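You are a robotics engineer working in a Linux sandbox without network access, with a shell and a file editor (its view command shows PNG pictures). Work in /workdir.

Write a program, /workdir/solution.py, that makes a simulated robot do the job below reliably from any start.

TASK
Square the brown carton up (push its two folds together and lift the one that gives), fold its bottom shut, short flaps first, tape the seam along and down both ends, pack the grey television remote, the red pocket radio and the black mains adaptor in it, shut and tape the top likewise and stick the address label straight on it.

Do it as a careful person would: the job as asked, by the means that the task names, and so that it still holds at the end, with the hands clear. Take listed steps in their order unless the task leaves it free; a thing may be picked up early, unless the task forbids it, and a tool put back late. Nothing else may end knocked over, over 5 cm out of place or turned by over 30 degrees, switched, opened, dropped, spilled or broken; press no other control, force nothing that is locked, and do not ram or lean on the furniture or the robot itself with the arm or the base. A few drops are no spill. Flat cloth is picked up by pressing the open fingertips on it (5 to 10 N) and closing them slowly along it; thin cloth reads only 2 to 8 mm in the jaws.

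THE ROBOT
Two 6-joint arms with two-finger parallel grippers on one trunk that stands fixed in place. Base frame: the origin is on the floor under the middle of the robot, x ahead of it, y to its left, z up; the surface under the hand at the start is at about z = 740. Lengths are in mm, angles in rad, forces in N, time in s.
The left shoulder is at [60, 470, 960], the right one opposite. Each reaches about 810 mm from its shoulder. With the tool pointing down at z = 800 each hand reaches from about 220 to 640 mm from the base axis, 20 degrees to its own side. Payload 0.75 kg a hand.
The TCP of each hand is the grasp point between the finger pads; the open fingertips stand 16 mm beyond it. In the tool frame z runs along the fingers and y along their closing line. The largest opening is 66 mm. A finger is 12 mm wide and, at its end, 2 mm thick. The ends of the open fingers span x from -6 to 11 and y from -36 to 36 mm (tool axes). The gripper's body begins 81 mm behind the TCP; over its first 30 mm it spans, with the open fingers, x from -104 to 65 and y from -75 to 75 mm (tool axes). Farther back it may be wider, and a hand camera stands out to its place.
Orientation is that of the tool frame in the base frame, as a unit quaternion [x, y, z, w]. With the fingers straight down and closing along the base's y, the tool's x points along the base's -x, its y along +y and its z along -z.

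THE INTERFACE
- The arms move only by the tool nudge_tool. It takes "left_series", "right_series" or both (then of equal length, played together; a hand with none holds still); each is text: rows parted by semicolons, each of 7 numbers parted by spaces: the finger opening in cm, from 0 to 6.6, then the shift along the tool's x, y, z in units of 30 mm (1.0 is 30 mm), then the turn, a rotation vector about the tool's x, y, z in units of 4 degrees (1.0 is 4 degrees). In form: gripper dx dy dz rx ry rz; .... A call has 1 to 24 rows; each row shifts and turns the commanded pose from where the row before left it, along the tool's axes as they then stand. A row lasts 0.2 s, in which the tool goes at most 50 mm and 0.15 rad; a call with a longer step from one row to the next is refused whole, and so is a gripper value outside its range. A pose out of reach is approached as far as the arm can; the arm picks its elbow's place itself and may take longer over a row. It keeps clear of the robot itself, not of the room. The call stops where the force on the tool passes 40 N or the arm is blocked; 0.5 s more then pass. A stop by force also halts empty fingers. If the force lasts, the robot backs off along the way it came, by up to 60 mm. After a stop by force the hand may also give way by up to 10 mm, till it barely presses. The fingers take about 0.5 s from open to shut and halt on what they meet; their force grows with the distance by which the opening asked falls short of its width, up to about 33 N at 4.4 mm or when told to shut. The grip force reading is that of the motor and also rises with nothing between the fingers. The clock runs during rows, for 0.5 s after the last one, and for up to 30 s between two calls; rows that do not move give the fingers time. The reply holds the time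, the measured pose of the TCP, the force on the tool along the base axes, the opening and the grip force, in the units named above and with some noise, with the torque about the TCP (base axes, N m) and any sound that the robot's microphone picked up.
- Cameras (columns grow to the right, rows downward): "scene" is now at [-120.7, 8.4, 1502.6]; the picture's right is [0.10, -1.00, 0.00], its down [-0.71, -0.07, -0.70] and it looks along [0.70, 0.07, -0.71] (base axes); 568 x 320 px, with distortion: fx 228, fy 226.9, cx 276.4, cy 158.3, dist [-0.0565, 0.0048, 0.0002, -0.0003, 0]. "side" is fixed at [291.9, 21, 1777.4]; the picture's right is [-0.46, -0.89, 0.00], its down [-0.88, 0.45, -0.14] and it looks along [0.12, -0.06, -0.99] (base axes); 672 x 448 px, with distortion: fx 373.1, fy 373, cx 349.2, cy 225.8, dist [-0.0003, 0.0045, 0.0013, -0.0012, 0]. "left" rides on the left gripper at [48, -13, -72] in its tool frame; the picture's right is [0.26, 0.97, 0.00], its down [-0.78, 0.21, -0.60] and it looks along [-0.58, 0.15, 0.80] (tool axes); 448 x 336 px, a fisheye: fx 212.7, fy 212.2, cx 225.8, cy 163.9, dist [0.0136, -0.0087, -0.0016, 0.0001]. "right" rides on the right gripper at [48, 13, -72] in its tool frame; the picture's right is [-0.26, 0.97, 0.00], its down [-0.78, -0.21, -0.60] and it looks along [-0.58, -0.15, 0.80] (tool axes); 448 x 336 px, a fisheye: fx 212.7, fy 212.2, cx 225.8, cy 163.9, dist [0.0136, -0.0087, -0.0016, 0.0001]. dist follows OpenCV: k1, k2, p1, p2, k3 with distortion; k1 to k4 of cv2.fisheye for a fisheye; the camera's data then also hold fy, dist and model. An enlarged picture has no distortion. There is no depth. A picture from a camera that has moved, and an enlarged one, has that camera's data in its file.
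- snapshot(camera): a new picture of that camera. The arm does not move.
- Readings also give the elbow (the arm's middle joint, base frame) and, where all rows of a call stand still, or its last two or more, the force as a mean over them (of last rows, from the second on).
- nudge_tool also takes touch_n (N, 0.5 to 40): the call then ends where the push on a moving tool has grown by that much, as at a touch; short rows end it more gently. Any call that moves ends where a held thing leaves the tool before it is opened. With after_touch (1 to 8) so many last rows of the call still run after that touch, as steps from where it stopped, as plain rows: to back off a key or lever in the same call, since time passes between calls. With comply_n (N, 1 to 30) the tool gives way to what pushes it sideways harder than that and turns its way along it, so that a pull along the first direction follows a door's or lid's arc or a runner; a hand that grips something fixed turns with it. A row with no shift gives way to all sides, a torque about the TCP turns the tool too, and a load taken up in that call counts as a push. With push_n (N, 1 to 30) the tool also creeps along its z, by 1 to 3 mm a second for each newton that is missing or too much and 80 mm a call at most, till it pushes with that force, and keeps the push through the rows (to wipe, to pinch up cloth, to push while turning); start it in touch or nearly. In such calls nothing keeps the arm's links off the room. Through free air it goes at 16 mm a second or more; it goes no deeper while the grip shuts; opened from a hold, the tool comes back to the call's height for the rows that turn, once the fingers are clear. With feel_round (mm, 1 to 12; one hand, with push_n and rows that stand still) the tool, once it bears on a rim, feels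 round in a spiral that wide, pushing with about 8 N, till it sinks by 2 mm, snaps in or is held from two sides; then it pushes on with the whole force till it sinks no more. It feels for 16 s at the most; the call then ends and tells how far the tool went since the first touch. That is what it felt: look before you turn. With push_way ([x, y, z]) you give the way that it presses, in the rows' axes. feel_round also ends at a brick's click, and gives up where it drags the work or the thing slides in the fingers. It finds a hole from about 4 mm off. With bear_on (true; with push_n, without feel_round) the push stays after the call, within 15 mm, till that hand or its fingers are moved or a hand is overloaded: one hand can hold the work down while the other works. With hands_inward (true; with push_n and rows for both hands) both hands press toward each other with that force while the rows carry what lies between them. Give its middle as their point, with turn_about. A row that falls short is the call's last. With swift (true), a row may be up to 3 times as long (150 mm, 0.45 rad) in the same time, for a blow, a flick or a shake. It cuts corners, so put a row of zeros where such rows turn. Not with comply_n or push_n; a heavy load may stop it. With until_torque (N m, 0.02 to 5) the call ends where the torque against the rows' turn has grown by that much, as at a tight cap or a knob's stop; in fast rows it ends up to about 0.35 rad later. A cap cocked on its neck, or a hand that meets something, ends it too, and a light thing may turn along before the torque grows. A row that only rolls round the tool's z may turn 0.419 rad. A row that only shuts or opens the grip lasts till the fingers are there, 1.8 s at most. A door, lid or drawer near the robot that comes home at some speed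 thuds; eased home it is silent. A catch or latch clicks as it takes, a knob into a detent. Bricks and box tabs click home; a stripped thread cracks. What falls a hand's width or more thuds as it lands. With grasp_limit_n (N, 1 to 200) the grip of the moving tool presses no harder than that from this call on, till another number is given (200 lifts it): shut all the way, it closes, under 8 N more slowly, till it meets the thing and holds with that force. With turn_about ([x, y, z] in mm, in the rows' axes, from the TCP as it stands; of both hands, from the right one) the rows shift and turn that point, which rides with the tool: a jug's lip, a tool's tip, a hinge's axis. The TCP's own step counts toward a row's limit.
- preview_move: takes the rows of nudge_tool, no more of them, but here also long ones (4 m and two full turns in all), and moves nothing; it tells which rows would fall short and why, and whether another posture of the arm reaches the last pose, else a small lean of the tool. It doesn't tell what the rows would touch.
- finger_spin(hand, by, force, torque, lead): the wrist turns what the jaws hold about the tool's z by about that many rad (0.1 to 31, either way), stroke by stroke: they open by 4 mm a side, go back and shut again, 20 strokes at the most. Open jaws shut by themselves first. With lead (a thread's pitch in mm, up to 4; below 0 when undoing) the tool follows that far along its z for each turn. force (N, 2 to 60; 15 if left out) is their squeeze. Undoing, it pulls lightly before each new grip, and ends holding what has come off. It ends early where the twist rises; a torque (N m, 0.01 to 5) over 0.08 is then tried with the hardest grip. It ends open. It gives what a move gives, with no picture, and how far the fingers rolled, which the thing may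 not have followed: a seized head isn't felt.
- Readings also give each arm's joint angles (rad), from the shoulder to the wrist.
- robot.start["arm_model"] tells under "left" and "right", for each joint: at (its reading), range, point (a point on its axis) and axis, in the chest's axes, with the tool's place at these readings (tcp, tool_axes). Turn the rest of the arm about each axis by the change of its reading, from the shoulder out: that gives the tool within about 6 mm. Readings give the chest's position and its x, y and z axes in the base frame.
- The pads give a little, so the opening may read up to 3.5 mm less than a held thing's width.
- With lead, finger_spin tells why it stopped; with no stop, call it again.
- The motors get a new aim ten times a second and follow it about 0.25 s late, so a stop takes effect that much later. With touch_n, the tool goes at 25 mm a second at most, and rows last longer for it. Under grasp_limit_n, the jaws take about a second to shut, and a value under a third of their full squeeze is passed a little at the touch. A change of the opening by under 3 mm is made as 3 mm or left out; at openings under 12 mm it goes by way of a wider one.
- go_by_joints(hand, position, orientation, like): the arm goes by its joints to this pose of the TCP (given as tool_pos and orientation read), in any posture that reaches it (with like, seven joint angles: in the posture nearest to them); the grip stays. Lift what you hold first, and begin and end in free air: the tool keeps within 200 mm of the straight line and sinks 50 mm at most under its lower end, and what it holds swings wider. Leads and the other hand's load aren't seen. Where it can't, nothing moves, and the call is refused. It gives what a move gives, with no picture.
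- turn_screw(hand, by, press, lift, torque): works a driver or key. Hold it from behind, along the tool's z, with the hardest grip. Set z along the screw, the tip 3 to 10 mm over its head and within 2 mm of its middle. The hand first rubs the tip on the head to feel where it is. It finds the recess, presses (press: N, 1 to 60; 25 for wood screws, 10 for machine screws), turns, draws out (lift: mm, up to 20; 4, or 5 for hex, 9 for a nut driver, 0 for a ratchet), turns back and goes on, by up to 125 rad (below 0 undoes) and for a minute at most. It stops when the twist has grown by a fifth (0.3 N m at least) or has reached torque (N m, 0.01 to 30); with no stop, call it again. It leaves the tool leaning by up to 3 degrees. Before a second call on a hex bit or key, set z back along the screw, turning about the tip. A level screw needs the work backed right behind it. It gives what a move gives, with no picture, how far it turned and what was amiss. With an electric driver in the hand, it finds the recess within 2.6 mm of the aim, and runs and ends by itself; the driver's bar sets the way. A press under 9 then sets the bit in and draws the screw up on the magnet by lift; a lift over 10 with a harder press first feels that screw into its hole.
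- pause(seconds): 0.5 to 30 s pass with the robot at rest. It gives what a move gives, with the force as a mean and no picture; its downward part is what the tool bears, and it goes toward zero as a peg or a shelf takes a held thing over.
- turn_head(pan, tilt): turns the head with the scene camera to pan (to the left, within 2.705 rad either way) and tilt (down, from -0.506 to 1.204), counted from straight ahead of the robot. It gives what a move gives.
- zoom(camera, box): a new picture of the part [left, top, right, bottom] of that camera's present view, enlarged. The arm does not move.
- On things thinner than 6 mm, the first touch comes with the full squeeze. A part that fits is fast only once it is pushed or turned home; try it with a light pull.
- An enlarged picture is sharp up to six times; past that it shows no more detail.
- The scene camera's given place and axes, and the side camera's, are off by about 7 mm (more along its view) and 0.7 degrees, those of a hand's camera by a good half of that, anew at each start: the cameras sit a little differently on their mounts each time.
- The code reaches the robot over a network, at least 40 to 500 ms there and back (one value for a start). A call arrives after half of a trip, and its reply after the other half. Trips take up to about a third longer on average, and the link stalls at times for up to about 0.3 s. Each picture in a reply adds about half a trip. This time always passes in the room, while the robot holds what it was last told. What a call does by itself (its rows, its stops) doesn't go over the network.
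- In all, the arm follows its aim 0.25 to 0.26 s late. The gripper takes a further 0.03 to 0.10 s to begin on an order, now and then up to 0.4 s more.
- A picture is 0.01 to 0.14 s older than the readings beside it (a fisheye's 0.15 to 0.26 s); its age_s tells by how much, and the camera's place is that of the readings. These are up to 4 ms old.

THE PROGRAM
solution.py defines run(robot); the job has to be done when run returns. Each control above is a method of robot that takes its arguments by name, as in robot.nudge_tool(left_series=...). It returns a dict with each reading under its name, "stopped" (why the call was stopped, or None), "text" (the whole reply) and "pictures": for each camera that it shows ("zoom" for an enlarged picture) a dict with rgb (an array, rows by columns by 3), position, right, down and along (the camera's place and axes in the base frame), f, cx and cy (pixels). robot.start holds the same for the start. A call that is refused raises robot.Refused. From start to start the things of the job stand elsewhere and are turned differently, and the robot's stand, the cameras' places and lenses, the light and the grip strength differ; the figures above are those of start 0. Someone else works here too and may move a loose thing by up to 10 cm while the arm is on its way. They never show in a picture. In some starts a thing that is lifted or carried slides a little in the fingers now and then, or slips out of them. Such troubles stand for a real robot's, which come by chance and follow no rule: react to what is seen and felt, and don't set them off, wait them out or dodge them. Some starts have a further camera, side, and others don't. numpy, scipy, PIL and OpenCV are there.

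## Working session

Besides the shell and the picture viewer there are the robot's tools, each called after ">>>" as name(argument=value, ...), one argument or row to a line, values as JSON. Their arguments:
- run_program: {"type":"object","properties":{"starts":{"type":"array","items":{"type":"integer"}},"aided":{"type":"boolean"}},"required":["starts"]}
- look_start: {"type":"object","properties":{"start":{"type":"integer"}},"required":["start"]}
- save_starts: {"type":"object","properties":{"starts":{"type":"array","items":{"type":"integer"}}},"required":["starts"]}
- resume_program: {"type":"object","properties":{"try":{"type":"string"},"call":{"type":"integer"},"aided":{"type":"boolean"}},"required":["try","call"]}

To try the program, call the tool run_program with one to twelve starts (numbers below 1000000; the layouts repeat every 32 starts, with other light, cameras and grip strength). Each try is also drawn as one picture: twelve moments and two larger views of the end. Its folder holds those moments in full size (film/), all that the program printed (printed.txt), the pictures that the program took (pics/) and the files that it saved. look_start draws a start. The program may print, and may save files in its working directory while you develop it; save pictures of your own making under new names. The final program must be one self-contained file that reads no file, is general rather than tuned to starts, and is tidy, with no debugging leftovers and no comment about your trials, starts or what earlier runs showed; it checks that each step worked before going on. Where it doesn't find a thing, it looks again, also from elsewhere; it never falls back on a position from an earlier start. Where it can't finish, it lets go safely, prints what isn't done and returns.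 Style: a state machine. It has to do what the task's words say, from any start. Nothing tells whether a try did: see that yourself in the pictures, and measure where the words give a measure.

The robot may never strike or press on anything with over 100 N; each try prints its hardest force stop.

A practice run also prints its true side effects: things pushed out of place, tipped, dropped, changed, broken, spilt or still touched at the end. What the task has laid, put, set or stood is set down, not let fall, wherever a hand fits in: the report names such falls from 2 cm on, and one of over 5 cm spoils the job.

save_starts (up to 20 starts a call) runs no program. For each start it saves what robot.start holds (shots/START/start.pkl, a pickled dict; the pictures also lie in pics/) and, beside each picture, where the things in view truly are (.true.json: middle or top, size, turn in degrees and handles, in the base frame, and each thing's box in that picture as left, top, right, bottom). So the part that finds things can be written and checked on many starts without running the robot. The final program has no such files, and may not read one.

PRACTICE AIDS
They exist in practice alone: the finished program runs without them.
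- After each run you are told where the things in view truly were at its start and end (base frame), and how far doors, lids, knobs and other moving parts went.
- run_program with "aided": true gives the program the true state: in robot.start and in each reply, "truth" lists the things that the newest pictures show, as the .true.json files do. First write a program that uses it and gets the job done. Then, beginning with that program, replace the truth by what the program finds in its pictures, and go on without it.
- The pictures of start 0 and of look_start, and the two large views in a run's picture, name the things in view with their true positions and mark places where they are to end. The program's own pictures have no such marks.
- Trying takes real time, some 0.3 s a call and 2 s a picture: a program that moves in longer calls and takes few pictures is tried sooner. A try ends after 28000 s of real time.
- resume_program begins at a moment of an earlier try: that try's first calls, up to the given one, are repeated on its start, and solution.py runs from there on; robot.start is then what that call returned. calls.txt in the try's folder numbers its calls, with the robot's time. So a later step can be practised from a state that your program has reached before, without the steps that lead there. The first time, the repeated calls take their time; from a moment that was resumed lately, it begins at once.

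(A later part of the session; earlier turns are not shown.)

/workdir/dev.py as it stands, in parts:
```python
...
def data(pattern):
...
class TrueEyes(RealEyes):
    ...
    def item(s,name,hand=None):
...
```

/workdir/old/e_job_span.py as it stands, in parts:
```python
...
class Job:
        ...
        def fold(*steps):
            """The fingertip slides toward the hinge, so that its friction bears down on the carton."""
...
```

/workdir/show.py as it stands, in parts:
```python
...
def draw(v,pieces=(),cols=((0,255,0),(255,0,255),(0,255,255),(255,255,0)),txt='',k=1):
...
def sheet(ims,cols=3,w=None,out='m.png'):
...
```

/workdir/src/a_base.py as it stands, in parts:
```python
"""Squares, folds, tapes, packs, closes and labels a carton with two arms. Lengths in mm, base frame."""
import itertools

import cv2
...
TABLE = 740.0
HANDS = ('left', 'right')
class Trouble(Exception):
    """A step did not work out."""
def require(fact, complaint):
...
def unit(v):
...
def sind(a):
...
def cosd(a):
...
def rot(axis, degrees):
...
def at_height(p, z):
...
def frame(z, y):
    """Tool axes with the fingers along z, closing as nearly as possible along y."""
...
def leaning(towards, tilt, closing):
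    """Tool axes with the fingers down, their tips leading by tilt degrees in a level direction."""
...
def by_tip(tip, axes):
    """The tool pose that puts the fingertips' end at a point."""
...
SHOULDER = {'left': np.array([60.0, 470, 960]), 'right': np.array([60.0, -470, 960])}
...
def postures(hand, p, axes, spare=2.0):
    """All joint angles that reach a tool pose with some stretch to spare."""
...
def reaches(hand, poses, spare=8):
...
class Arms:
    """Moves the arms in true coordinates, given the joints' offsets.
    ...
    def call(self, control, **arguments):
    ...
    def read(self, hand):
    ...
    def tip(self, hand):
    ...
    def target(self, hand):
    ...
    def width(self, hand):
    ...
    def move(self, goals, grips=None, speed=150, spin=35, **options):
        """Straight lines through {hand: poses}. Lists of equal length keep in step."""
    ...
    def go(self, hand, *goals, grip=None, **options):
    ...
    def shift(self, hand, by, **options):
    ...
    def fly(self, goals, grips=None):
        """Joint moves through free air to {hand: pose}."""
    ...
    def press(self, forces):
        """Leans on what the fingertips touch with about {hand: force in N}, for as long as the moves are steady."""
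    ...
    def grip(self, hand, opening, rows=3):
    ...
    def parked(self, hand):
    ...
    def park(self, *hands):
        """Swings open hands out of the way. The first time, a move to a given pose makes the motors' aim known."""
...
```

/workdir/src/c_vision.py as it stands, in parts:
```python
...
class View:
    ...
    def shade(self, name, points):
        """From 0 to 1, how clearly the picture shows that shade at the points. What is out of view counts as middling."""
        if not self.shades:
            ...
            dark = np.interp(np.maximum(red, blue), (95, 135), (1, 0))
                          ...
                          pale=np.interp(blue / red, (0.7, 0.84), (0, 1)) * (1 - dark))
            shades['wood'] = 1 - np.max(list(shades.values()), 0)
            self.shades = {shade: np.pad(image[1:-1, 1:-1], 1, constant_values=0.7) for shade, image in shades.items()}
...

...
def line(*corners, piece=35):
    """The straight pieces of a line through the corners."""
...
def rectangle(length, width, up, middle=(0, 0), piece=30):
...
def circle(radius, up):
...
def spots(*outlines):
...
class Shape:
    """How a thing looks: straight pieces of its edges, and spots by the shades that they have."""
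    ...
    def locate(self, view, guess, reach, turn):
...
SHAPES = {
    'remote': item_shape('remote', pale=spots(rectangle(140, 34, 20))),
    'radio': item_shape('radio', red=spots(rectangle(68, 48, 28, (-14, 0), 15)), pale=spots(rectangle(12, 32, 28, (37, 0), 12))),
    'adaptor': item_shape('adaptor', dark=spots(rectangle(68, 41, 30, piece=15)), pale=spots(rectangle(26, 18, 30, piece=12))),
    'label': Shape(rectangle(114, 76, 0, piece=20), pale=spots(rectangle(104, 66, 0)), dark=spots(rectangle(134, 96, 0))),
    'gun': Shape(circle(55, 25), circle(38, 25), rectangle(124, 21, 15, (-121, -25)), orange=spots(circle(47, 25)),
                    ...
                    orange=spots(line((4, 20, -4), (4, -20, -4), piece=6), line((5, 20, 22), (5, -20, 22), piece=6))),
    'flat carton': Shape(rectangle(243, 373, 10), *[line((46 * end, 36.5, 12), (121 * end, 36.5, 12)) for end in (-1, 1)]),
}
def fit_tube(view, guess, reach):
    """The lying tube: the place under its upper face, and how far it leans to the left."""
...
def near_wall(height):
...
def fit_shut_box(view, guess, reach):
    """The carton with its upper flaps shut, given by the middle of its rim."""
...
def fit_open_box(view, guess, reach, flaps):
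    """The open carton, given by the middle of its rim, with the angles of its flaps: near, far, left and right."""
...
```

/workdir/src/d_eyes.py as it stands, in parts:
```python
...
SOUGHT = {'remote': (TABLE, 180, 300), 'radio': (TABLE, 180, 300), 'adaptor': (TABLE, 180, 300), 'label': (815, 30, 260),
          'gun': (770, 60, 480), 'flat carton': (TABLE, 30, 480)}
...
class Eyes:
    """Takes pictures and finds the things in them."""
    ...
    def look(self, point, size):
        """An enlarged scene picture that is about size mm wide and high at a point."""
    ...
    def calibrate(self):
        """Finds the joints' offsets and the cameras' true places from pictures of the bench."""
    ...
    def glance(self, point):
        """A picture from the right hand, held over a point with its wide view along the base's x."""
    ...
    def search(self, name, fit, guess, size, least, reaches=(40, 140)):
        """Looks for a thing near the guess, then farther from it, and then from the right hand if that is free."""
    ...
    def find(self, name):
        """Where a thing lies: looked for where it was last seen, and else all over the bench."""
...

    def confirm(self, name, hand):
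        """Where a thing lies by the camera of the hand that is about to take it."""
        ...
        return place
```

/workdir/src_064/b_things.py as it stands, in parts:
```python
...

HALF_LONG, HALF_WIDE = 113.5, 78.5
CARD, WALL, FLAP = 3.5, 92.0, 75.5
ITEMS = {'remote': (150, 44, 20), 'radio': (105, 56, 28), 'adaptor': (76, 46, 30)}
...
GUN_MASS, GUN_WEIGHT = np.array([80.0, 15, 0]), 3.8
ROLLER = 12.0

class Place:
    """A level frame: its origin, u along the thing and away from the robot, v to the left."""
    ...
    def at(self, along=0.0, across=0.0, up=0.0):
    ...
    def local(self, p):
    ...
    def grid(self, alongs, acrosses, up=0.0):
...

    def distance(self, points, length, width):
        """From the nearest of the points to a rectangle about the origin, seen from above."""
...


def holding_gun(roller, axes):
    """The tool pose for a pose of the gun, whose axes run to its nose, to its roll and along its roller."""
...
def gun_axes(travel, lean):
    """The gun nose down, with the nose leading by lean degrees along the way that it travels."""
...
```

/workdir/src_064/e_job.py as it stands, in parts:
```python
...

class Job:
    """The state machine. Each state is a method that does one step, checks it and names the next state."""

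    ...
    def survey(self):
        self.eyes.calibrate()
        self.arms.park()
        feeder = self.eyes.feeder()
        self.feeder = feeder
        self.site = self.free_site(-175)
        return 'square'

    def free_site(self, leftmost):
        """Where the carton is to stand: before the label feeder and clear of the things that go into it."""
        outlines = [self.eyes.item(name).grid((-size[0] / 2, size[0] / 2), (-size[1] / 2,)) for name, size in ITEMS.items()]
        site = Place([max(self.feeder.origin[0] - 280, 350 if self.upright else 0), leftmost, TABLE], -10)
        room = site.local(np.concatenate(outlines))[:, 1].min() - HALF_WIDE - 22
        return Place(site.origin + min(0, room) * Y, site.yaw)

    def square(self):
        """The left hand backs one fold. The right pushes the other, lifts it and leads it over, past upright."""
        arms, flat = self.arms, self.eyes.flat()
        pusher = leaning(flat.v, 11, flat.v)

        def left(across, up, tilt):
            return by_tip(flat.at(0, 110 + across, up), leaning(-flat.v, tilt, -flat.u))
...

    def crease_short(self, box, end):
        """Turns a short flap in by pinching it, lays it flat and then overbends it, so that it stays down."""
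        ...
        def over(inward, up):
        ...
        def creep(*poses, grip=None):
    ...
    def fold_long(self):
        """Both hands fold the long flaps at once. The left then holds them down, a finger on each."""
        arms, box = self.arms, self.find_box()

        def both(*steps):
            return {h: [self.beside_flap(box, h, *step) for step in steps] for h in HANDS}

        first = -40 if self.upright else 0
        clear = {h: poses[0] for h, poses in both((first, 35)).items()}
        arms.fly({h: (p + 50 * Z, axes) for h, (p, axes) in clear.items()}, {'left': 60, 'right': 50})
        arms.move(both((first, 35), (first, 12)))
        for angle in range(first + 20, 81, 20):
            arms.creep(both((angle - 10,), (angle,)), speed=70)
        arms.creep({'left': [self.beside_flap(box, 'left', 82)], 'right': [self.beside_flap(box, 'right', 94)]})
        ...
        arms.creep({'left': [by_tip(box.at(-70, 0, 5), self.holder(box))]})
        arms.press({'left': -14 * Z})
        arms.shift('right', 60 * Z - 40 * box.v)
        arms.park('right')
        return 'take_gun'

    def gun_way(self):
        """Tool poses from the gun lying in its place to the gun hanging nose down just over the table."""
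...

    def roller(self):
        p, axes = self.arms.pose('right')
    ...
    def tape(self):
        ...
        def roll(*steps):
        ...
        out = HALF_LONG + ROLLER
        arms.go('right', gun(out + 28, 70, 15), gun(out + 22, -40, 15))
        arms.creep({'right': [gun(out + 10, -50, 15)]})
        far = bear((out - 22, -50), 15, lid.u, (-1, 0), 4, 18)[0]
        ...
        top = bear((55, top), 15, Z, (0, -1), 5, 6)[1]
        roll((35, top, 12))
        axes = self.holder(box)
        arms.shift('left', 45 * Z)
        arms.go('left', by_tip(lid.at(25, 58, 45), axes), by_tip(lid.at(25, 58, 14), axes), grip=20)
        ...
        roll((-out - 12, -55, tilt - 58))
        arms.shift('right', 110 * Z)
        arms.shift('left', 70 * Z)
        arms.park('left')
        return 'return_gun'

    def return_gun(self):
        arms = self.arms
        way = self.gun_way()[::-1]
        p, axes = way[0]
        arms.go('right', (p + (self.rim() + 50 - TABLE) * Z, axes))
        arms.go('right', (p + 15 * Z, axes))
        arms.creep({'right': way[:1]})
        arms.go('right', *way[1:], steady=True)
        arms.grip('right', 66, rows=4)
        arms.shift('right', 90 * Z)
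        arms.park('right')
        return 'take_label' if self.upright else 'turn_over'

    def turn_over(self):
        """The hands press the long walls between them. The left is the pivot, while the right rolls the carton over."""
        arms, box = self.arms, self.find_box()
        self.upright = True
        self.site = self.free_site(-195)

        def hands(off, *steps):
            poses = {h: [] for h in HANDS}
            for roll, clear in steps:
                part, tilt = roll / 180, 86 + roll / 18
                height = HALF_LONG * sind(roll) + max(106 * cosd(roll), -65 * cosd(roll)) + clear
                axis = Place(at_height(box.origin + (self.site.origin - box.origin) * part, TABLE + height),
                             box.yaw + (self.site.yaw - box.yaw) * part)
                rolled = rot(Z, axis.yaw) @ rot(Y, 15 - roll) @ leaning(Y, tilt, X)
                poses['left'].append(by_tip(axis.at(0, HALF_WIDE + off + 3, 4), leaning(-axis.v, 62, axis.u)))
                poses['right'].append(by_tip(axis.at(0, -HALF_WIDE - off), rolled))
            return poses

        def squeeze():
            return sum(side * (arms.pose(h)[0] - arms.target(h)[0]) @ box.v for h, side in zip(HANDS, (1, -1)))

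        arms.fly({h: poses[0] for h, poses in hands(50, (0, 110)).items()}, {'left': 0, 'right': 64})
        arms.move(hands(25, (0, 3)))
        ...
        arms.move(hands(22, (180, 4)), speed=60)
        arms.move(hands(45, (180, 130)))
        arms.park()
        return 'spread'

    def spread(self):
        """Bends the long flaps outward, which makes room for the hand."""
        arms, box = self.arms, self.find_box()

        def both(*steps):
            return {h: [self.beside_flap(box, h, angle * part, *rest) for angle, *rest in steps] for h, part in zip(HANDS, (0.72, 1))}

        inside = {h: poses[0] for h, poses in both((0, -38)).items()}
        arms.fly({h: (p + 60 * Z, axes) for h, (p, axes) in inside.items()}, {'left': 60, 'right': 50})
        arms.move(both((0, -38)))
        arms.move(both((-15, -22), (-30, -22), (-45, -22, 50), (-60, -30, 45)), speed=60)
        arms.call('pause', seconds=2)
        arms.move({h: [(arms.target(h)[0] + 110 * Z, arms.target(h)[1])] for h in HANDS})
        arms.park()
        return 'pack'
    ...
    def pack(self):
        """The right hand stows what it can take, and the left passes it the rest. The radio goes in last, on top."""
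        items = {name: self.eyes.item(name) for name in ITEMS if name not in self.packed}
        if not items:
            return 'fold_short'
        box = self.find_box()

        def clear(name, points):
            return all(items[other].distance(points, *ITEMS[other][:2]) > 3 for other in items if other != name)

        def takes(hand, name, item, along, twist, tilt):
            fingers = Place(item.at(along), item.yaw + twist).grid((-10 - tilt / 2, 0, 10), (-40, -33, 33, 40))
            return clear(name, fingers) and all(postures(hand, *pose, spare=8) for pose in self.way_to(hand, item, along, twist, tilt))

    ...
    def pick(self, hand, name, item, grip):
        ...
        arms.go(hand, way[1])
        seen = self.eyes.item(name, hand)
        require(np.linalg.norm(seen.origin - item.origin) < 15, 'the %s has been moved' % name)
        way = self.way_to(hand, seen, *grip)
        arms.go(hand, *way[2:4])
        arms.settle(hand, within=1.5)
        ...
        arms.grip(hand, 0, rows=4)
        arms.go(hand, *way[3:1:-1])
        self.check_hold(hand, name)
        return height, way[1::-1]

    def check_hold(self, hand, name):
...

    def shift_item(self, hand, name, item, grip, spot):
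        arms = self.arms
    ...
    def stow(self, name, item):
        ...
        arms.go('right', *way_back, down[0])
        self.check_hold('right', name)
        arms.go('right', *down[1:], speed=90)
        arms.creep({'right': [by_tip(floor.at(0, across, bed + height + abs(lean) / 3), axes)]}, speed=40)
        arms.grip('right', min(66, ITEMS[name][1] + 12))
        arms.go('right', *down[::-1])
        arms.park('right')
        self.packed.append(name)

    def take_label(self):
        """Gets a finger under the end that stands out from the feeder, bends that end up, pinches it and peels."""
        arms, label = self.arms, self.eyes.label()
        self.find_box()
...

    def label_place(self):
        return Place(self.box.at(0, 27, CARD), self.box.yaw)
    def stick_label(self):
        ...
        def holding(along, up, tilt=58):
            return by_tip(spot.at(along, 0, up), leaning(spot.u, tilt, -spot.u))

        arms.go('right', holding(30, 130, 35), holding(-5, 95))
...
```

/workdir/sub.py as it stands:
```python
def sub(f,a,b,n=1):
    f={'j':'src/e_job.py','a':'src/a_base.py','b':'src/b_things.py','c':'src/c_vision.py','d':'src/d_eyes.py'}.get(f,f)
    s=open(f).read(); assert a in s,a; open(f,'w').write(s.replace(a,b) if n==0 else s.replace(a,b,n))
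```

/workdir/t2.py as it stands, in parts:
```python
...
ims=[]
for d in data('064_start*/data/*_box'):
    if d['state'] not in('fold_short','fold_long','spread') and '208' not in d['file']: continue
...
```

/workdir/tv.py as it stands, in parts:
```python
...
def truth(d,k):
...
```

```bash
cd /workdir && python3 - <<'E'
s=open('src/e_job.py').read()
def cut(a,b,new):
    global s
    i=s.index(a); j=s.index(b,i); s=s[:i]+new+s[j:]
def rep(a,b):
    global s
    assert a in s,a; s=s.replace(a,b,1)
cut('class Job:','    def crease_short','''# The state to go on from after a trouble, where it is not the same one.
RESUME = {'square': 'find_carton', 'arrange': 'find_carton', 'stand': 'find_carton', 'tape': 'check_tape',
          'return_gun': 'check_tape', 'turn_over': 'find_side', 'stick_label': 'check_label', 'press_label': 'check_label'}
STEPS = 'carton squared', 'bottom shut and taped', 'things packed', 'top shut and taped', 'label stuck on'


class Job:
    """The state machine. Each state is a method that does one step, checks it and names the next state."""

    def __init__(self, robot):
        self.arms = Arms(robot)
        self.eyes = Eyes(self.arms)
        self.state = 'survey'
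        self.steps_done = 0
        self.setbacks = collections.Counter()
        self.upright = False
        self.flaps = [0, 0, 0, 0]
        self.packed = []
        self.skew = self.tilt = 0
        self.site = self.box = self.gun = self.put_back = None

    def run(self):
        for _ in range(150):
            if self.state == 'done':
                return
            self.step()
        self.give_up()

    def step(self):
        try:
            self.state = getattr(self, self.state)()
        except Trouble as trouble:
            print('%s: %s' % (self.state, trouble))
            self.setbacks[self.state, self.upright] += 1
            if self.setbacks[self.state, self.upright] > (6 if self.state == 'pack' else 3):
                self.state = self.give_up()
            else:
                self.let_go(('right',) if self.state == 'take_gun' else HANDS)
                self.state = RESUME.get(self.state, self.state)

    def give_up(self):
        self.let_go(HANDS)
        print('Not done: ' + ', '.join(STEPS[self.steps_done:]))
        return 'done'

    def let_go(self, hands):
        """Sets down what is held, and takes the hands up and out of the way."""
        arms = self.arms
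        actions = [self.put_back] if arms.held else []
        for hand in hands:
            actions += [functools.partial(self.withdraw, hand), functools.partial(arms.park, hand)]
        for action in actions:
            try:
                action()
            except Trouble as trouble:
                print('letting go: %s' % trouble)
            arms.held = None

    def withdraw(self, hand):
        arms = self.arms
        if not arms.parked(hand):
            arms.grip(hand, min(66, arms.width(hand) + 14))
            self.rise(hand, 1020 - arms.tip(hand)[2])

    def rise(self, hand, by):
        """Goes up, and as far towards the shoulder as the arm's reach asks."""
        p, axes = self.arms.target(hand)
        inward = unit(at_height(SHOULDER[hand] - p, 0))
        for back in range(0, 200, 10):
            if reaches(hand, [(p + max(by, 0) * Z + back * inward, axes)]):
                return self.arms.shift(hand, max(by, 0) * Z + back * inward)

    # ------------------------------------------------------------ setting the carton up

    def survey(self):
        self.eyes.calibrate()
        self.eyes.find('label')
        return 'arrange'

    def item_outlines(self):
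        return np.concatenate([self.eyes.find(name).outline(*size[:2]) for name, size in ITEMS.items()])

    def choose_site(self, leftmost):
        """Where the carton is to stand: before the label feeder and clear of the things that go into it."""
        site = Place([max(self.eyes.seen['label'].origin[0] - 254, 350), leftmost, TABLE], -10)
        room = site.local(self.item_outlines())[:, 1].min() - HALF_WIDE - 22
        self.site = Place(site.origin + min(0, room) * Y, site.yaw)

    @staticmethod
    def backing(flat, across, up, tilt):
        """The left hand's pose beside the flat carton's left fold."""
        return by_tip(flat.at(0, HALF_FLAT + across, up), leaning(-flat.v, tilt, -flat.u))

    def arrange(self):
        """Slides the flat carton to where both hands have room and reach at its folds."""
        flat, items, label = self.eyes.find('flat carton'), self.item_outlines(), self.eyes.seen['label']
        gun = self.eyes.find('gun')
        others = np.concatenate([Place(label.at(26), label.yaw).outline(130, 125), Place(gun.at(-120, -25), gun.yaw).outline(130, 30),
                                 gun.origin + circle(55, 0)[:, 0]])

        def room(place):
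            """How much more room there is than the hands and the opening carton need."""
            left, right = (Place(place.at(0, side * HALF_FLAT), place.yaw) for side in (1, -1))
            return min(left.distance(items, 50, 80) - 2, right.distance(others, 20, 70) - 5, place.distance(items, 243, 373) - 22,
                       place.distance(others, 243, 373) - 8, place.origin[0] - max(label.origin[0] - 264, 365))

        def tilts(place, spare):
            return [tilt for tilt in (14, 18, 22, 26, 30)
                    if reaches('left', [self.backing(place, 12, up, tilt) for up in (-2, 60)], spare)]

        if room(flat) > 0 and tilts(flat, 4) and abs(flat.yaw) < 16:
            self.tilt = tilts(flat, 4)[0]
            return 'square'
        self.setbacks['slides'] += 1
        require(self.setbacks['slides'] < 7, 'the flat carton does not go where there is room')
        places = [Place(flat.origin + [x, y, 0], yaw)
                  for x in range(-130, 41, 10) for y in range(-90, 91, 10) for yaw in range(-12, 13, 4)]
        costs = [60 * max(0, 10 - room(place)) + np.linalg.norm(place.origin - flat.origin) + 2 * abs(place.yaw - flat.yaw)
                 for place in places]
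        nearest = [(costs[i], places[i]) for i in np.argsort(costs)[:300]]
        goal = min(nearest, key=lambda option: option[0] + 5 * min(tilts(option[1], 14), default=200))[1]
        self.slide(flat, goal)
        self.eyes.seen['flat carton'] = goal
        return 'arrange'

    def slide(self, flat, goal):
        arms = self.arms

        def on(place, up):
            return by_tip(place.at(0, -20, up), leaning(place.u, 0, place.v))

        arms.fly({'right': on(flat, 90)}, {'right': 66})
        arms.go('right', on(flat, 25))
        arms.creep({'right': [on(flat, 7)]})
        arms.press({'right': -12 * Z})
        arms.go('right', on(goal, arms.tip('right')[2] - TABLE), speed=70, spin=20, steady=True)
        arms.shift('right', 90 * Z)
        arms.park('right')

    def square(self):
        """The left hand backs one fold. The right pushes the other, lifts it and leads it over, past upright."""
        arms, flat = self.arms, self.eyes.seen['flat carton']
        pusher = leaning(flat.v, 11, flat.v)

        def left(across, up, tilt=0):
            return self.backing(flat, across, up, max(tilt, self.tilt))

        def right(across, up):
            return by_tip(flat.at(0, across + 3 - HALF_FLAT, up), pusher)

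        def arc(angle, up=0):
            return right((160.5 if angle < 70 else 163.5) - 140 * cosd(angle), 140.5 * sind(angle) + up)

        arms.fly({'left': left(12, 60), 'right': right(-2, 60)}, {'left': 40, 'right': 21})
        moved = self.eyes.shifted('flat carton', 8, 0.35)
        require(not moved, 'the flat carton has been moved')
        arms.move({'left': [left(12, 12)], 'right': [right(-2, 16)]}, speed=80)
        arms.creep({'left': [left(12, -2)], 'right': [right(-2, 3)]})
        arms.go('right', right(22, 3), right(30, 10), right(30, 31), right(32, 41), speed=40, steady=True)
        rise = ((25, 20, 0), (40, 28, 1), (55, 34, 3), (68, 38, 8), (78, 42, 16), (88, 46, 24), (96, 48, 28))
        arms.move({'right': [arc(angle) for angle, _, _ in rise],
                   'left': [left(12 - 0.15 * up, 2 + up, tilt) for _, tilt, up in rise]}, speed=70)
        arms.go('right', arc(96, -5))
        arms.go('left', left(82, 80, 48), left(150, 180, 35))
        arms.go('right', *[arc(angle) for angle in (100, 110, 120, 130)], speed=70)
        arms.call('pause', seconds=7)
        arms.go('right', *[arc(angle, 8) for angle in (120, 110, 100, 90, 80)], speed=60)
        arms.shift('right', 100 * Z - 10 * flat.v)
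        arms.park()
        return 'stand'

    def find_carton(self):
        """Sees whether the carton lies flat, lies open or stands."""
        flat = self.eyes.seen.get('flat carton', Place([450, -220, TABLE], 0))
        view = self.eyes.look(flat.at(up=60), 700)
        scores = {'arrange': SHAPES['flat carton'].locate(view, flat, 120, 30).score + 0.05,
                  'stand': fit_tube(view, Place(flat.at(0, 75), flat.yaw), 120).score}
        if self.site:
            scores['fold_short'] = fit_open_box(view, self.on_site(), 120, self.flaps).score
        return max(scores, key=scores.get)

    def stand(self):
        """Takes the lying tube by its upper bottom flap and stands it on its top flaps."""
        arms, flat = self.arms, self.eyes.seen['flat carton']
        tube = self.eyes.search('opened carton', fit_tube, Place(flat.at(0, 75), flat.yaw), 480, 0.55)
        require(abs(tube.lean) < 20, 'the carton is not square')
        self.steps_done = 1
        self.choose_site(-175)
        pivot, goal = tube.at(121), self.site.at(0, HALF_WIDE)

        def pose(part, tip, back=0):
            axes = rot(Z, tube.yaw + (self.site.yaw - 90 - tube.yaw) * part) @ rot(Y, tip)
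            p = pivot + (goal - pivot) * min(1, 1.5 * part) + axes @ [-211 - back, 0, 155.3]
            return p, axes @ frame(rot(Y, 15 - tip / 6) @ X, -Z)

        def raised(pose, by):
            return pose[0] + by * Z, pose[1]

        arms.fly({'right': raised(pose(0, 0, 70), 120)}, {'right': 50})
        arms.go('right', pose(0, 0, 70))
        arms.creep({'right': [pose(0, 0)]}, speed=90)
        arms.grip('right', 0)
        arms.go('right', *[raised(pose(*step), 8) for step in ((0, 15), (0.15, 30), (0.4, 45), (0.65, 58), (0.85, 68), (1, 76))])
        arms.go('right', pose(1, 83))
        arms.creep({'right': [pose(1, 90)]})
        arms.grip('right', 40)
        arms.shift('right', 90 * Z)
        arms.park('right')
        self.box = self.on_site()
        self.find_box()
        return 'fold_short'

    # ------------------------------------------------------------ folding

    def on_site(self):
        """The middle of the rim, at the height of the upper long flaps' hinges, of a carton on its site."""
        return Place(self.site.at(up=WALL + (CARD if self.upright else FLAP)), self.site.yaw)

    def find_box(self, shut=False):
        guess = self.box or self.on_site()
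        if shut:
            self.box = self.eyes.search('shut carton', fit_shut_box, guess, 420, 0.45, (24, 110))
        else:
            self.box = self.eyes.search('open carton', lambda *where: fit_open_box(*where, self.flaps), guess, 440, 0.55)
        return self.box

    def fold_short(self):
        for which, end in enumerate((-1, 1)):
            for _ in range(3):
                box = self.find_box()
                if box.flaps[which] > 80:
                    break
                self.crease_short(box, end)
                self.arms.park('right')
                self.flaps[which] = 86
            else:
                require(self.find_box().flaps[which] > 72, 'a short flap does not stay down')
        return 'fold_long'

''')
rep('''        arms.press({'left': -14 * Z})
''','''        arms.press({'left': -14 * Z})
        require(arms.tip('left')[2] < box.origin[2] + 22, 'the long flaps do not go down')
''')
rep('''        arms.move(both((first, 35), (first, 12)))
''','''        arms.move(both((first, 35), (first, 12)))
        self.flaps[2:] = 50, 50
''')
cut("    def gun_way","    def roller(self)",'''    # ------------------------------------------------------------ taping

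    def gun_way(self):
        """Tool poses from the gun lying in its place to the gun hanging nose down just over the table."""
        poses, lying = [], self.gun.at(*ROLL_TO_ROLLER)
        for part in np.linspace(0, 1, 13):
            axes = rot(Z, self.gun.yaw + (-95 - self.gun.yaw) * part) @ rot(Y, 90 * part)
            roller = lying + (np.array([self.site.origin[0] + 55, min(-440, self.box.origin[1] - 240), 0]) - lying) * part
            height = TABLE + 30 * cosd(90 * part) + ROLLER * sind(90 * part) + 25 * max(0, part - 0.6)
            poses.append(holding_gun(at_height(roller, height), axes))
        return poses

    def take_gun(self):
        arms = self.arms
        self.find_box(shut=True)
        self.gun = self.eyes.find('gun')
        p, axes = self.gun_way()[0]
        arms.fly({'right': (p + 90 * Z, axes)}, {'right': 66})
        arms.shift('right', -30 * Z)
        self.gun = self.eyes.confirm('gun', 'right')
        way = self.gun_way()
        arms.go('right', (way[0][0] + 30 * Z, way[0][1]))
        arms.creep({'right': [way[0]]})
        arms.grip('right', 0, rows=4)
        self.check_hold('right', 'gun', HANDLE)
        arms.held, self.put_back = 'gun', self.return_gun
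        arms.go('right', *way[1:])
        arms.shift('right', 220 * Z)
        self.check_hold('right', 'gun', HANDLE)
        return 'tape'

    def check_hold(self, hand, name, width):
        if abs(self.arms.width(hand) + 1.5 - width) > 7:
            self.arms.held = None
            raise Trouble('the %s is not in the jaws' % name)

''')
rep('''        arms, box = self.arms, self.find_box()
        lid = Place(box.at(up=CARD), box.yaw)

        def gun(along, up, lean):
            return holding_gun(lid.at(along, 0, up), gun_axes(-lid.u, lean))
''','''        arms, box = self.arms, self.box
        lid = Place(box.at(up=CARD), box.yaw)
        aside = 0

        def gun(along, up, lean):
            return holding_gun(lid.at(along, aside, up), gun_axes(-lid.u, lean))
''')
rep('''        arms.go('right', gun(out + 28, 70, 15), gun(out + 22, -40, 15))
''','''        arms.go('right', gun(out + 28, 100, 15), gun(out + 28, 100, 15))
        reckoned = Place(self.roller(), lid.yaw)
        seen = SHAPES['roller'].locate(self.eyes.look(reckoned.origin, 240), reckoned, 25, 0)
        require(seen.score > 0.7, 'the roller is not to be seen')
        aside = -reckoned.local(seen.origin)[1]
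        arms.go('right', gun(out + 22, -40, 15))
''')
rep('''        roll((35, top, 12))
''','''        roll((35, top, 12))
        self.check_hold('right', 'gun', HANDLE)
''')
cut("        arms.shift('right', 110 * Z)\n        arms.shift('left', 70","        def hands(off",'''        arms.shift('right', 110 * Z)
        return 'return_gun'

    def return_gun(self):
        arms = self.arms
        way = self.gun_way()[::-1]
        p, axes = way[0]
        if not arms.parked('left'):
            self.rise('left', 70)
            arms.park('left')
        if self.box.distance(self.roller()[None], 0, 0) < 200:
            self.rise('right', self.box.origin[2] + 95 - self.roller()[2])
            arms.go('right', (p + (self.box.origin[2] + 65 - TABLE) * Z, axes))
        arms.go('right', (p + 15 * Z, axes))
        arms.creep({'right': way[:1]})
        arms.go('right', *way[1:], steady=True)
        arms.held = None
        arms.grip('right', 66, rows=4)
        arms.shift('right', 90 * Z)
        arms.park('right')
        return 'check_tape'

    def check_tape(self):
        """Looks at the seam and the near end from the head, and at the far end from the right hand."""
        box = self.find_box(shut=True)
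        view = self.eyes.look(box.origin, 380)
        seam = view.shade('tape', box.grid(np.linspace(-105, 105, 22), (-8, 8), CARD)).mean()
        near, far = (np.concatenate([box.grid([end * HALF_LONG], (-10, 0, 10), -down) for down in (10, 17, 24)]) for end in (-1, 1))
        near = view.shade('tape', near).mean()
        far = self.eyes.glance(box.at(HALF_LONG + 110, -30)).shade('tape', far).mean()
        if min(seam, near, far) < 0.6:
            self.setbacks['tapes', self.upright] += 1
            require(self.setbacks['tapes', self.upright] < 4, 'the tape does not stick')
            return 'fold_long'
        self.steps_done = 4 if self.upright else 2
        return 'take_label' if self.upright else 'turn_over'

    # ------------------------------------------------------------ turning over and packing

    def turn_over(self):
        """The hands press the long walls between them. The left is the pivot, while the right rolls the carton over."""
        arms, box = self.arms, self.box
        self.choose_site(-195)

''')
rep('''        arms.move(hands(45, (180, 130)))
        arms.park()
        return 'spread'
''','''        arms.move(hands(45, (180, 130)))
        arms.park()
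        return 'find_side'

    def find_side(self):
        """Sees whether the taped bottom is still up or the carton stands on it."""
        view = self.eyes.look(self.site.at(up=100), 650)
        taped = fit_shut_box(view, self.box, 110)
        upright = fit_open_box(view, Place(self.site.at(up=WALL + CARD), self.site.yaw), 110, [0, 0, 0, 0])
        if view.shade('tape', taped.grid(np.linspace(-100, 100, 11), (0,), CARD)).mean() > 0.7 and taped.score > upright.score:
            self.box = taped
            self.setbacks['turns'] += 1
            require(self.setbacks['turns'] < 4, 'the carton does not turn over')
            return 'turn_over'
        require(upright.score > 0.55, 'the carton does not stand on its bottom')
        self.upright, self.box, self.flaps = True, upright, [0, 0, 0, 0]
        return 'spread'
''')
rep('''        arms.park()
        return 'pack'

    def way_to''','''        arms.park()
        self.flaps[2:] = -15, -28
        return 'pack'

    def way_to''')
rep('''        items = {name: self.eyes.item(name) for name in ITEMS if name not in self.packed}
        if not items:
            return 'fold_short'
        box = self.find_box()
''','''        box = self.find_box()
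        items = {name: self.eyes.find(name) for name in ITEMS if name not in self.packed}
        if not items:
            self.steps_done = 3
            return 'fold_short'
''')
rep("clear(name, fingers) and all(postures(hand, *pose, spare=8) for pose in self.way_to(hand, item, along, twist, tilt))","clear(name, fingers) and reaches(hand, self.way_to(hand, item, along, twist, tilt))")
rep('''        seen = self.eyes.item(name, hand)
        require(np.linalg.norm(seen.origin - item.origin) < 15, 'the %s has been moved' % name)
        way = self.way_to(hand, seen, *grip)
''','''        way = self.way_to(hand, self.eyes.confirm(name, hand), *grip)
''')
cut("        arms.go(hand, *way[3:1:-1])\n","    def shift_item",'''        self.check_hold(hand, name, ITEMS[name][1])

        def put_back():
            if np.linalg.norm(arms.pose(hand)[0] - way[3][0]) > 90:
                self.rise(hand, arms.tip(hand)[2] * -1 + TABLE + 205)
                arms.go(hand, *way[:2])
            arms.go(hand, *way[2:])
            arms.grip(hand, 66)
            arms.go(hand, *way[3::-1])

        arms.held, self.put_back = name, put_back
        arms.go(hand, *way[3:1:-1])
        self.check_hold(hand, name, ITEMS[name][1])
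        return height, way[1::-1]

'''.replace("arms.tip(hand)[2] * -1 + TABLE + 205","TABLE + 205 - arms.tip(hand)[2]"))
rep("        self.check_hold(hand, name)\n        arms.creep({hand: [by_tip(spot.at(grip[0], 0, height - 1), way[4][1])]})\n","        self.check_hold(hand, name, ITEMS[name][1])\n        arms.creep({hand: [by_tip(spot.at(grip[0], 0, height - 1), way[4][1])]})\n        arms.held, self.eyes.seen[name] = None, spot\n")
rep("self.check_hold('right', name)\n","self.check_hold('right', name, ITEMS[name][1])\n")
rep('''        arms.grip('right', min(66, ITEMS[name][1] + 12))
        arms.go('right', *down[::-1])
        arms.park('right')
        self.packed.append(name)

''','''        arms.held = None
        arms.grip('right', min(66, ITEMS[name][1] + 12))
        arms.go('right', *down[::-1])
        arms.park('right')
        self.eyes.glance(floor.origin)
        self.packed.append(name)

    # ------------------------------------------------------------ labelling

''')
cut("        arms, label = self.arms, self.eyes.label()","    def label_place",'''        arms, label = self.arms, self.eyes.find('label')
        axes = leaning(label.u, 35, -label.u)

        def under(bend, opening, back=0.0, up=0.0, lean=0):
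            end = label.at(22 * (1 - cosd(bend)) - 57 - back, 0, 22 * sind(bend) + up)
            return end - 2 * axes[:, 2] - opening / 2 * axes[:, 1], rot(label.v, -lean) @ axes @ rot(Y, -self.skew)

        peeling = (50, 0, -5, 20), (50, 0, -20, 90, 13), (50, 0, 10, 140, 13)
        for self.skew in 0, 4, 8, 12, 16:
            if reaches('right', [under(*step) for step in ((50, 30),) + peeling], 5):
                break
        arms.fly({'right': under(0, 30, 40, 100)}, {'right': 30})
        arms.go('right', under(0, 30, 22, 20))
        arms.creep({'right': [under(0, 30, 18)]})
        arms.creep({'right': [under(0, 30)]})
        arms.creep({'right': [under(20, 30), under(35, 30), under(50, 30)]}, speed=30)
        arms.creep({'right': [under(50, 0, 0, 2)]}, {'right': 0}, speed=30)
        arms.grip('right', 0)
        arms.go('right', *[under(*step) for step in peeling], speed=50)
        return 'stick_label'

''')
rep('''            return by_tip(spot.at(along, 0, up), leaning(spot.u, tilt, -spot.u))
''','''            p, axes = by_tip(spot.at(along, 0, up), leaning(spot.u, tilt, -spot.u))
            return p, axes @ rot(Y, -self.skew)
''')
rep('''        arms.park()
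        return 'done'
''','''        arms.park()
        return 'check_label'

    def check_label(self):
        self.find_box(shut=True)
        spot = self.label_place()
        label = SHAPES['stuck label'].locate(self.eyes.look(spot.origin, 300), spot, 50, 30)
        if label.score < 0.7:
            self.setbacks['labels'] += 1
            require(self.setbacks['labels'] < 4, 'the label is not on the carton')
            return 'take_label'
        if abs(label.yaw - spot.yaw) > 5:
            print('Not done: the label is %.0f degrees askew' % abs(label.yaw - spot.yaw))
        return 'done'


def run(robot):
    Job(robot).run()
''')
open('src/e_job.py','w').write(s)
from sub import sub
sub('a','import itertools\n','import collections\nimport functools\nimport itertools\n')
sub('b','HALF_LONG, HALF_WIDE = 113.5, 78.5','HALF_LONG, HALF_WIDE, HALF_FLAT = 113.5, 78.5, 186.5')
sub('b','ROLLER = 12.0','ROLL_TO_ROLLER, ROLLER, HANDLE = (110, -59), 12.0, 23.0')
sub('b','''    def distance(''','''    def outline(self, length, width):
        steps = np.linspace(-0.5, 0.5, 11)
        return np.concatenate([self.grid(steps * length, (-width / 2, width / 2)), self.grid((-length / 2, length / 2), steps * width)])

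    def distance(''')
sub('c',"            shades['wood'] =","            shades['tape'] = np.interp(blue / green, (0.56, 0.64), (1, 0)) * np.interp(green / red, (0.77, 0.83), (1, 0))\n            shades['wood'] =")
sub('d','''    def confirm(''','''    def shifted(self, name, by, least):
        """Whether a thing is no longer where it was last seen."""
        guess = self.seen[name]
        place = SHAPES[name].locate(self.look(guess.origin, SOUGHT[name][2]), guess, by, 2)
        return place.score < least

    def confirm(''')
E
python3 - <<'E'
from tv import *
for d in data('064_start*/data/*_[bc][oh]*'):
    v=d['views'][0]; T=truth(d,'box'); rim=835.5 if d['upright'] else 907.5; g=Place(at_height(T.at(10,-12),rim),T.yaw+3); n=d['file'][9:].replace('data/','')
    if d['state'] in('tape','turn_over','take_label'):
        p=fit_shut_box(v,g,24); near=np.concatenate([p.grid([-HALF_LONG], (-10, 0, 10), -down) for down in (10, 17, 24)])
        print(n,d['state'],f0(T.local(p.origin)[:2]),f1(p.yaw-T.yaw),'%.2f'%p.score,f1(v.shade('tape',p.grid(np.linspace(-105, 105, 8),(0,),CARD))),'%.2f'%v.shade('tape',near).mean(),'card %.2f'%v.shade('tape',p.grid(np.linspace(-105, 105, 8),(-50,50),CARD)).mean(),'wall %.2f'%v.shade('tape',near+50*p.v).mean())
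    elif d['kind']=='box' and n[-11:-8] in('208','283','336','354','373','105','103'):
        fl={'208':[0,0,-15,-28],'283':[0,0,-15,-28],'336':[0,0,-15,-28],'354':[86,0,-15,-28],'373':[86,86,-15,-28]}.get(n[-11:-8],[86,86,0,0])
        p=fit_open_box(v,g,40,fl); print(n,f0(T.local(p.origin)[:2]),f1(p.yaw-T.yaw),'%.2f'%p.score,f0(p.flaps))
for d in data('066*/data/*_roller'):
    g=Place(d['roller'],-8); p=SHAPES['roller'].locate(d['views'][0],g,25,0); print(f1(g.local(p.origin)),p.yaw,p.score)
for d in data('064*/data/*_flat'):
    T=truth(d,'flat'); T=Place(T.at(0,-76.5),T.yaw); p=SHAPES['flat carton'].locate(d['views'][0],T,40,30); print(f0(T.local(p.origin)[:2]),f1(p.yaw-T.yaw),'%.2f'%p.score,end=' | ')
E
```

```text
29/103_box.pkl [-5 -0] [-0.9] 0.74 [87 96 -3 -4]
29/129_box.pkl tape [2 6] [4.8] 0.45 [0.0 0.0 0.0 0.0 0.0 0.0 0.0 0.0] 0.00 card 0.00 wall 0.00
29/173_check.pkl turn_over [3 -2] [-0.4] 0.45 [0.0 0.0 0.0 0.0 0.0 0.0 0.0 0.0] 0.11 card 0.00 wall 0.00
29/174_box.pkl turn_over [3 -1] [0.6] 0.47 [0.0 0.0 0.0 0.0 0.0 0.0 0.0 0.0] 0.21 card 0.00 wall 0.00
8/105_box.pkl [-6 0] [0.2] 0.74 [86 86 -2 -3]
8/130_box.pkl tape [-3 1] [1.3] 0.49 [0.0 0.0 0.0 0.0 0.0 0.0 0.0 0.0] 0.00 card 0.00 wall 0.00
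8/174_check.pkl turn_over [-3 -1] [-0.1] 0.59 [0.0 0.0 1.0 1.0 1.0 1.0 1.0 1.0] 1.00 card 0.00 wall 0.00
8/175_box.pkl turn_over [-4 -1] [0.3] 0.57 [0.0 0.0 0.9 1.0 1.0 1.0 1.0 1.0] 1.00 card 0.00 wall 0.00
8/208_box.pkl [-0 -0] [-0.1] 0.68 [19 1 -16 -31]
8/283_box.pkl [-1 -0] [-0.3] 0.66 [22 2 -16 -30]
8/336_box.pkl [2 -1] [-0.2] 0.68 [-5 3 -15 -30]
8/354_box.pkl [-3 2] [0.8] 0.68 [87 2 5 -32]
8/373_box.pkl [-3 -3] [0.1] 0.74 [85 83 -16 -28]
8/400_box.pkl tape [2 0] [0.3] 0.50 [0.0 0.0 0.0 0.0 0.0 0.0 0.0 0.0] 0.00 card 0.00 wall 0.00
8/446_check.pkl take_label [-2 -2] [-0.4] 0.47 [0.0 0.0 1.0 1.0 1.0 1.0 1.0 1.0] 1.00 card 0.00 wall 0.00
8/448_box.pkl take_label [2 -2] [-0.6] 0.49 [0.0 0.2 1.0 1.0 1.0 1.0 1.0 1.0] 1.00 card 0.00 wall 0.00
[-10.4 7.1 0.0] 10.11851635761533 0.7703854031161295
[-14.8 5.9 0.0] -16.832776724337474 0.7729490985257688
[2 4] [-0.2] 0.61 | [1 1] [1.9] 0.56 | [-2 2] [0.8] 0.57 | [6 3] [0.1] 0.61 | [1 3] [-0.2] 0.59 | [-0 -3] [-0.7] 0.60 | 
```

```bash
cd /workdir && python3 - <<'E'
from sub import sub
sub('c','''Shape(line((6, 24, 25), (-8, 24, 8), (8, 24, -8), (8, -24, -8), (-8, -24, 8), (6, -24, 25), piece=16),
                    orange=spots(line((4, 20, -4), (4, -20, -4), piece=6), line((5, 20, 22), (5, -20, 22), piece=6))),''','''Shape(line((45, 24, 30), (0, 24, 12), (-8, 24, -9), (-8, -24, -9), (0, -24, 12), (45, -24, 30), piece=16),
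                    orange=spots(line((-11, 21, -4), (-11, -21, -4), piece=6), line((30, 21, 24), (30, -21, 24), piece=6))),''')
sub('c',"3.1 * step * self.per_mm, step * self.per_mm)","min(turn, 3.1 * step * self.per_mm), step * self.per_mm)")
E
python3 - <<'E'
from tv import *
ims=[]
for d in data('066*/data/*_roller'):
    g=Place(d['roller'],-8); p=SHAPES['roller'].locate(d['views'][0],g,25,0); print(f1(g.local(p.origin)),p.yaw,p.score)
for d in data('064_start*/data/*_box'):
    v=d['views'][0]; T=truth(d,'box'); rim=835.5 if d['upright'] else 907.5; g=Place(at_height(T.at(10,-12),rim),T.yaw+3); n=d['file'][9:].replace('data/','')
    if n[-11:-8] in('129','400','448'):
        p=fit_shut_box(v,g,24); M=np.concatenate([near_wall(rim-TABLE) - HALF_LONG * X,rectangle(2 * HALF_LONG, 2 * HALF_WIDE, 2), line((-HALF_LONG, 0, CARD), (HALF_LONG, 0, CARD))])
        ims.append(draw(v,[at(M,Place(at_height(T.origin,rim),T.yaw))[::2]],k=3).crop((520,150,1150,930)))
sheet(ims,3,450)
E
```

```text
[-0.6 6.5 0.0] -8.0 0.9243736228410204
[-0.9 6.6 0.0] -8.0 0.9246215304244974
```

View /workdir/m.png

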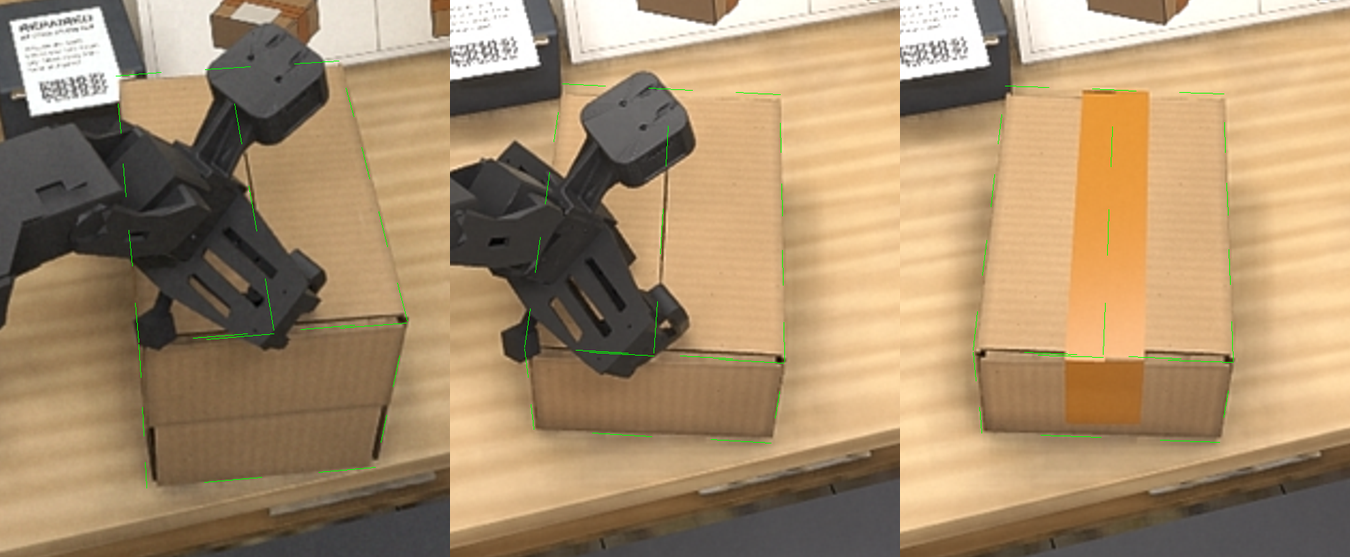

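```bash
cd /workdir && for f in $(ls -d runs/0[456]*_start*/log.txt); do awk '/^== /{st=$2} match($0,/in\[[^]]*\] y-?[0-9]+( t[0-9]+)?( sq[0-9]+)?/){v=substr($0,RSTART,RLENGTH); if(st=="fold_long"){if(!a)a=(p?p:v); b=v} else if(st=="take_gun"&&a){print FILENAME,a,"->",v;a=""} p=v}' $f; done | cut -c6- | sed 's/log.txt//' | tail -12
cat > t4.py <<'E'
from tv import *
for d in data('064_start*/data/*_[bc][oh]*'):
    v=d['views'][0]; T=truth(d,'box'); rim=835.5 if d['upright'] else 907.5; g=Place(at_height(T.at(10,-12),rim),T.yaw+3); n=d['file'][9:].replace('data/','')
    if d['state'] in('tape','turn_over','take_label') and '17' not in n[3:5]:
        p=fit_shut_box(v,g,24); print(n,f0(T.local(p.origin)[:2]),f1(p.yaw-T.yaw),'%.2f'%p.score,end=' | ')
E
python3 - <<'E'
from sub import sub
sub('c','''    lid = rectangle(2 * HALF_LONG, 2 * HALF_WIDE, 2), line((-HALF_LONG, 0, CARD), (HALF_LONG, 0, CARD))
''','''    lid = rectangle(220, 156, CARD, piece=55), *[line((-110, side, CARD), (110, side, CARD), piece=45) for side in (-1.3, 1.3)]
''')
E
python3 t4.py
```

```text
058_start13/ in[394 -183 748] y-11 sq92 -> in[395 -175 748] y-12 sq92
064_start8/ in[398 -179 901] y-8 sq89 -> in[400 -175 901] y-7 sq89
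29/129_box.pkl [0 5] [4.2] 0.49 | 8/130_box.pkl [-5 -0] [-0.2] 0.53 | 8/174_check.pkl [-3 -1] [-0.1] 0.51 | 8/175_box.pkl [-3 -2] [-0.3] 0.52 | 8/400_box.pkl [1 -1] [0.2] 0.55 | 8/446_check.pkl [3 -2] [-0.7] 0.44 | 8/448_box.pkl [3 -2] [-0.4] 0.45 | 
```

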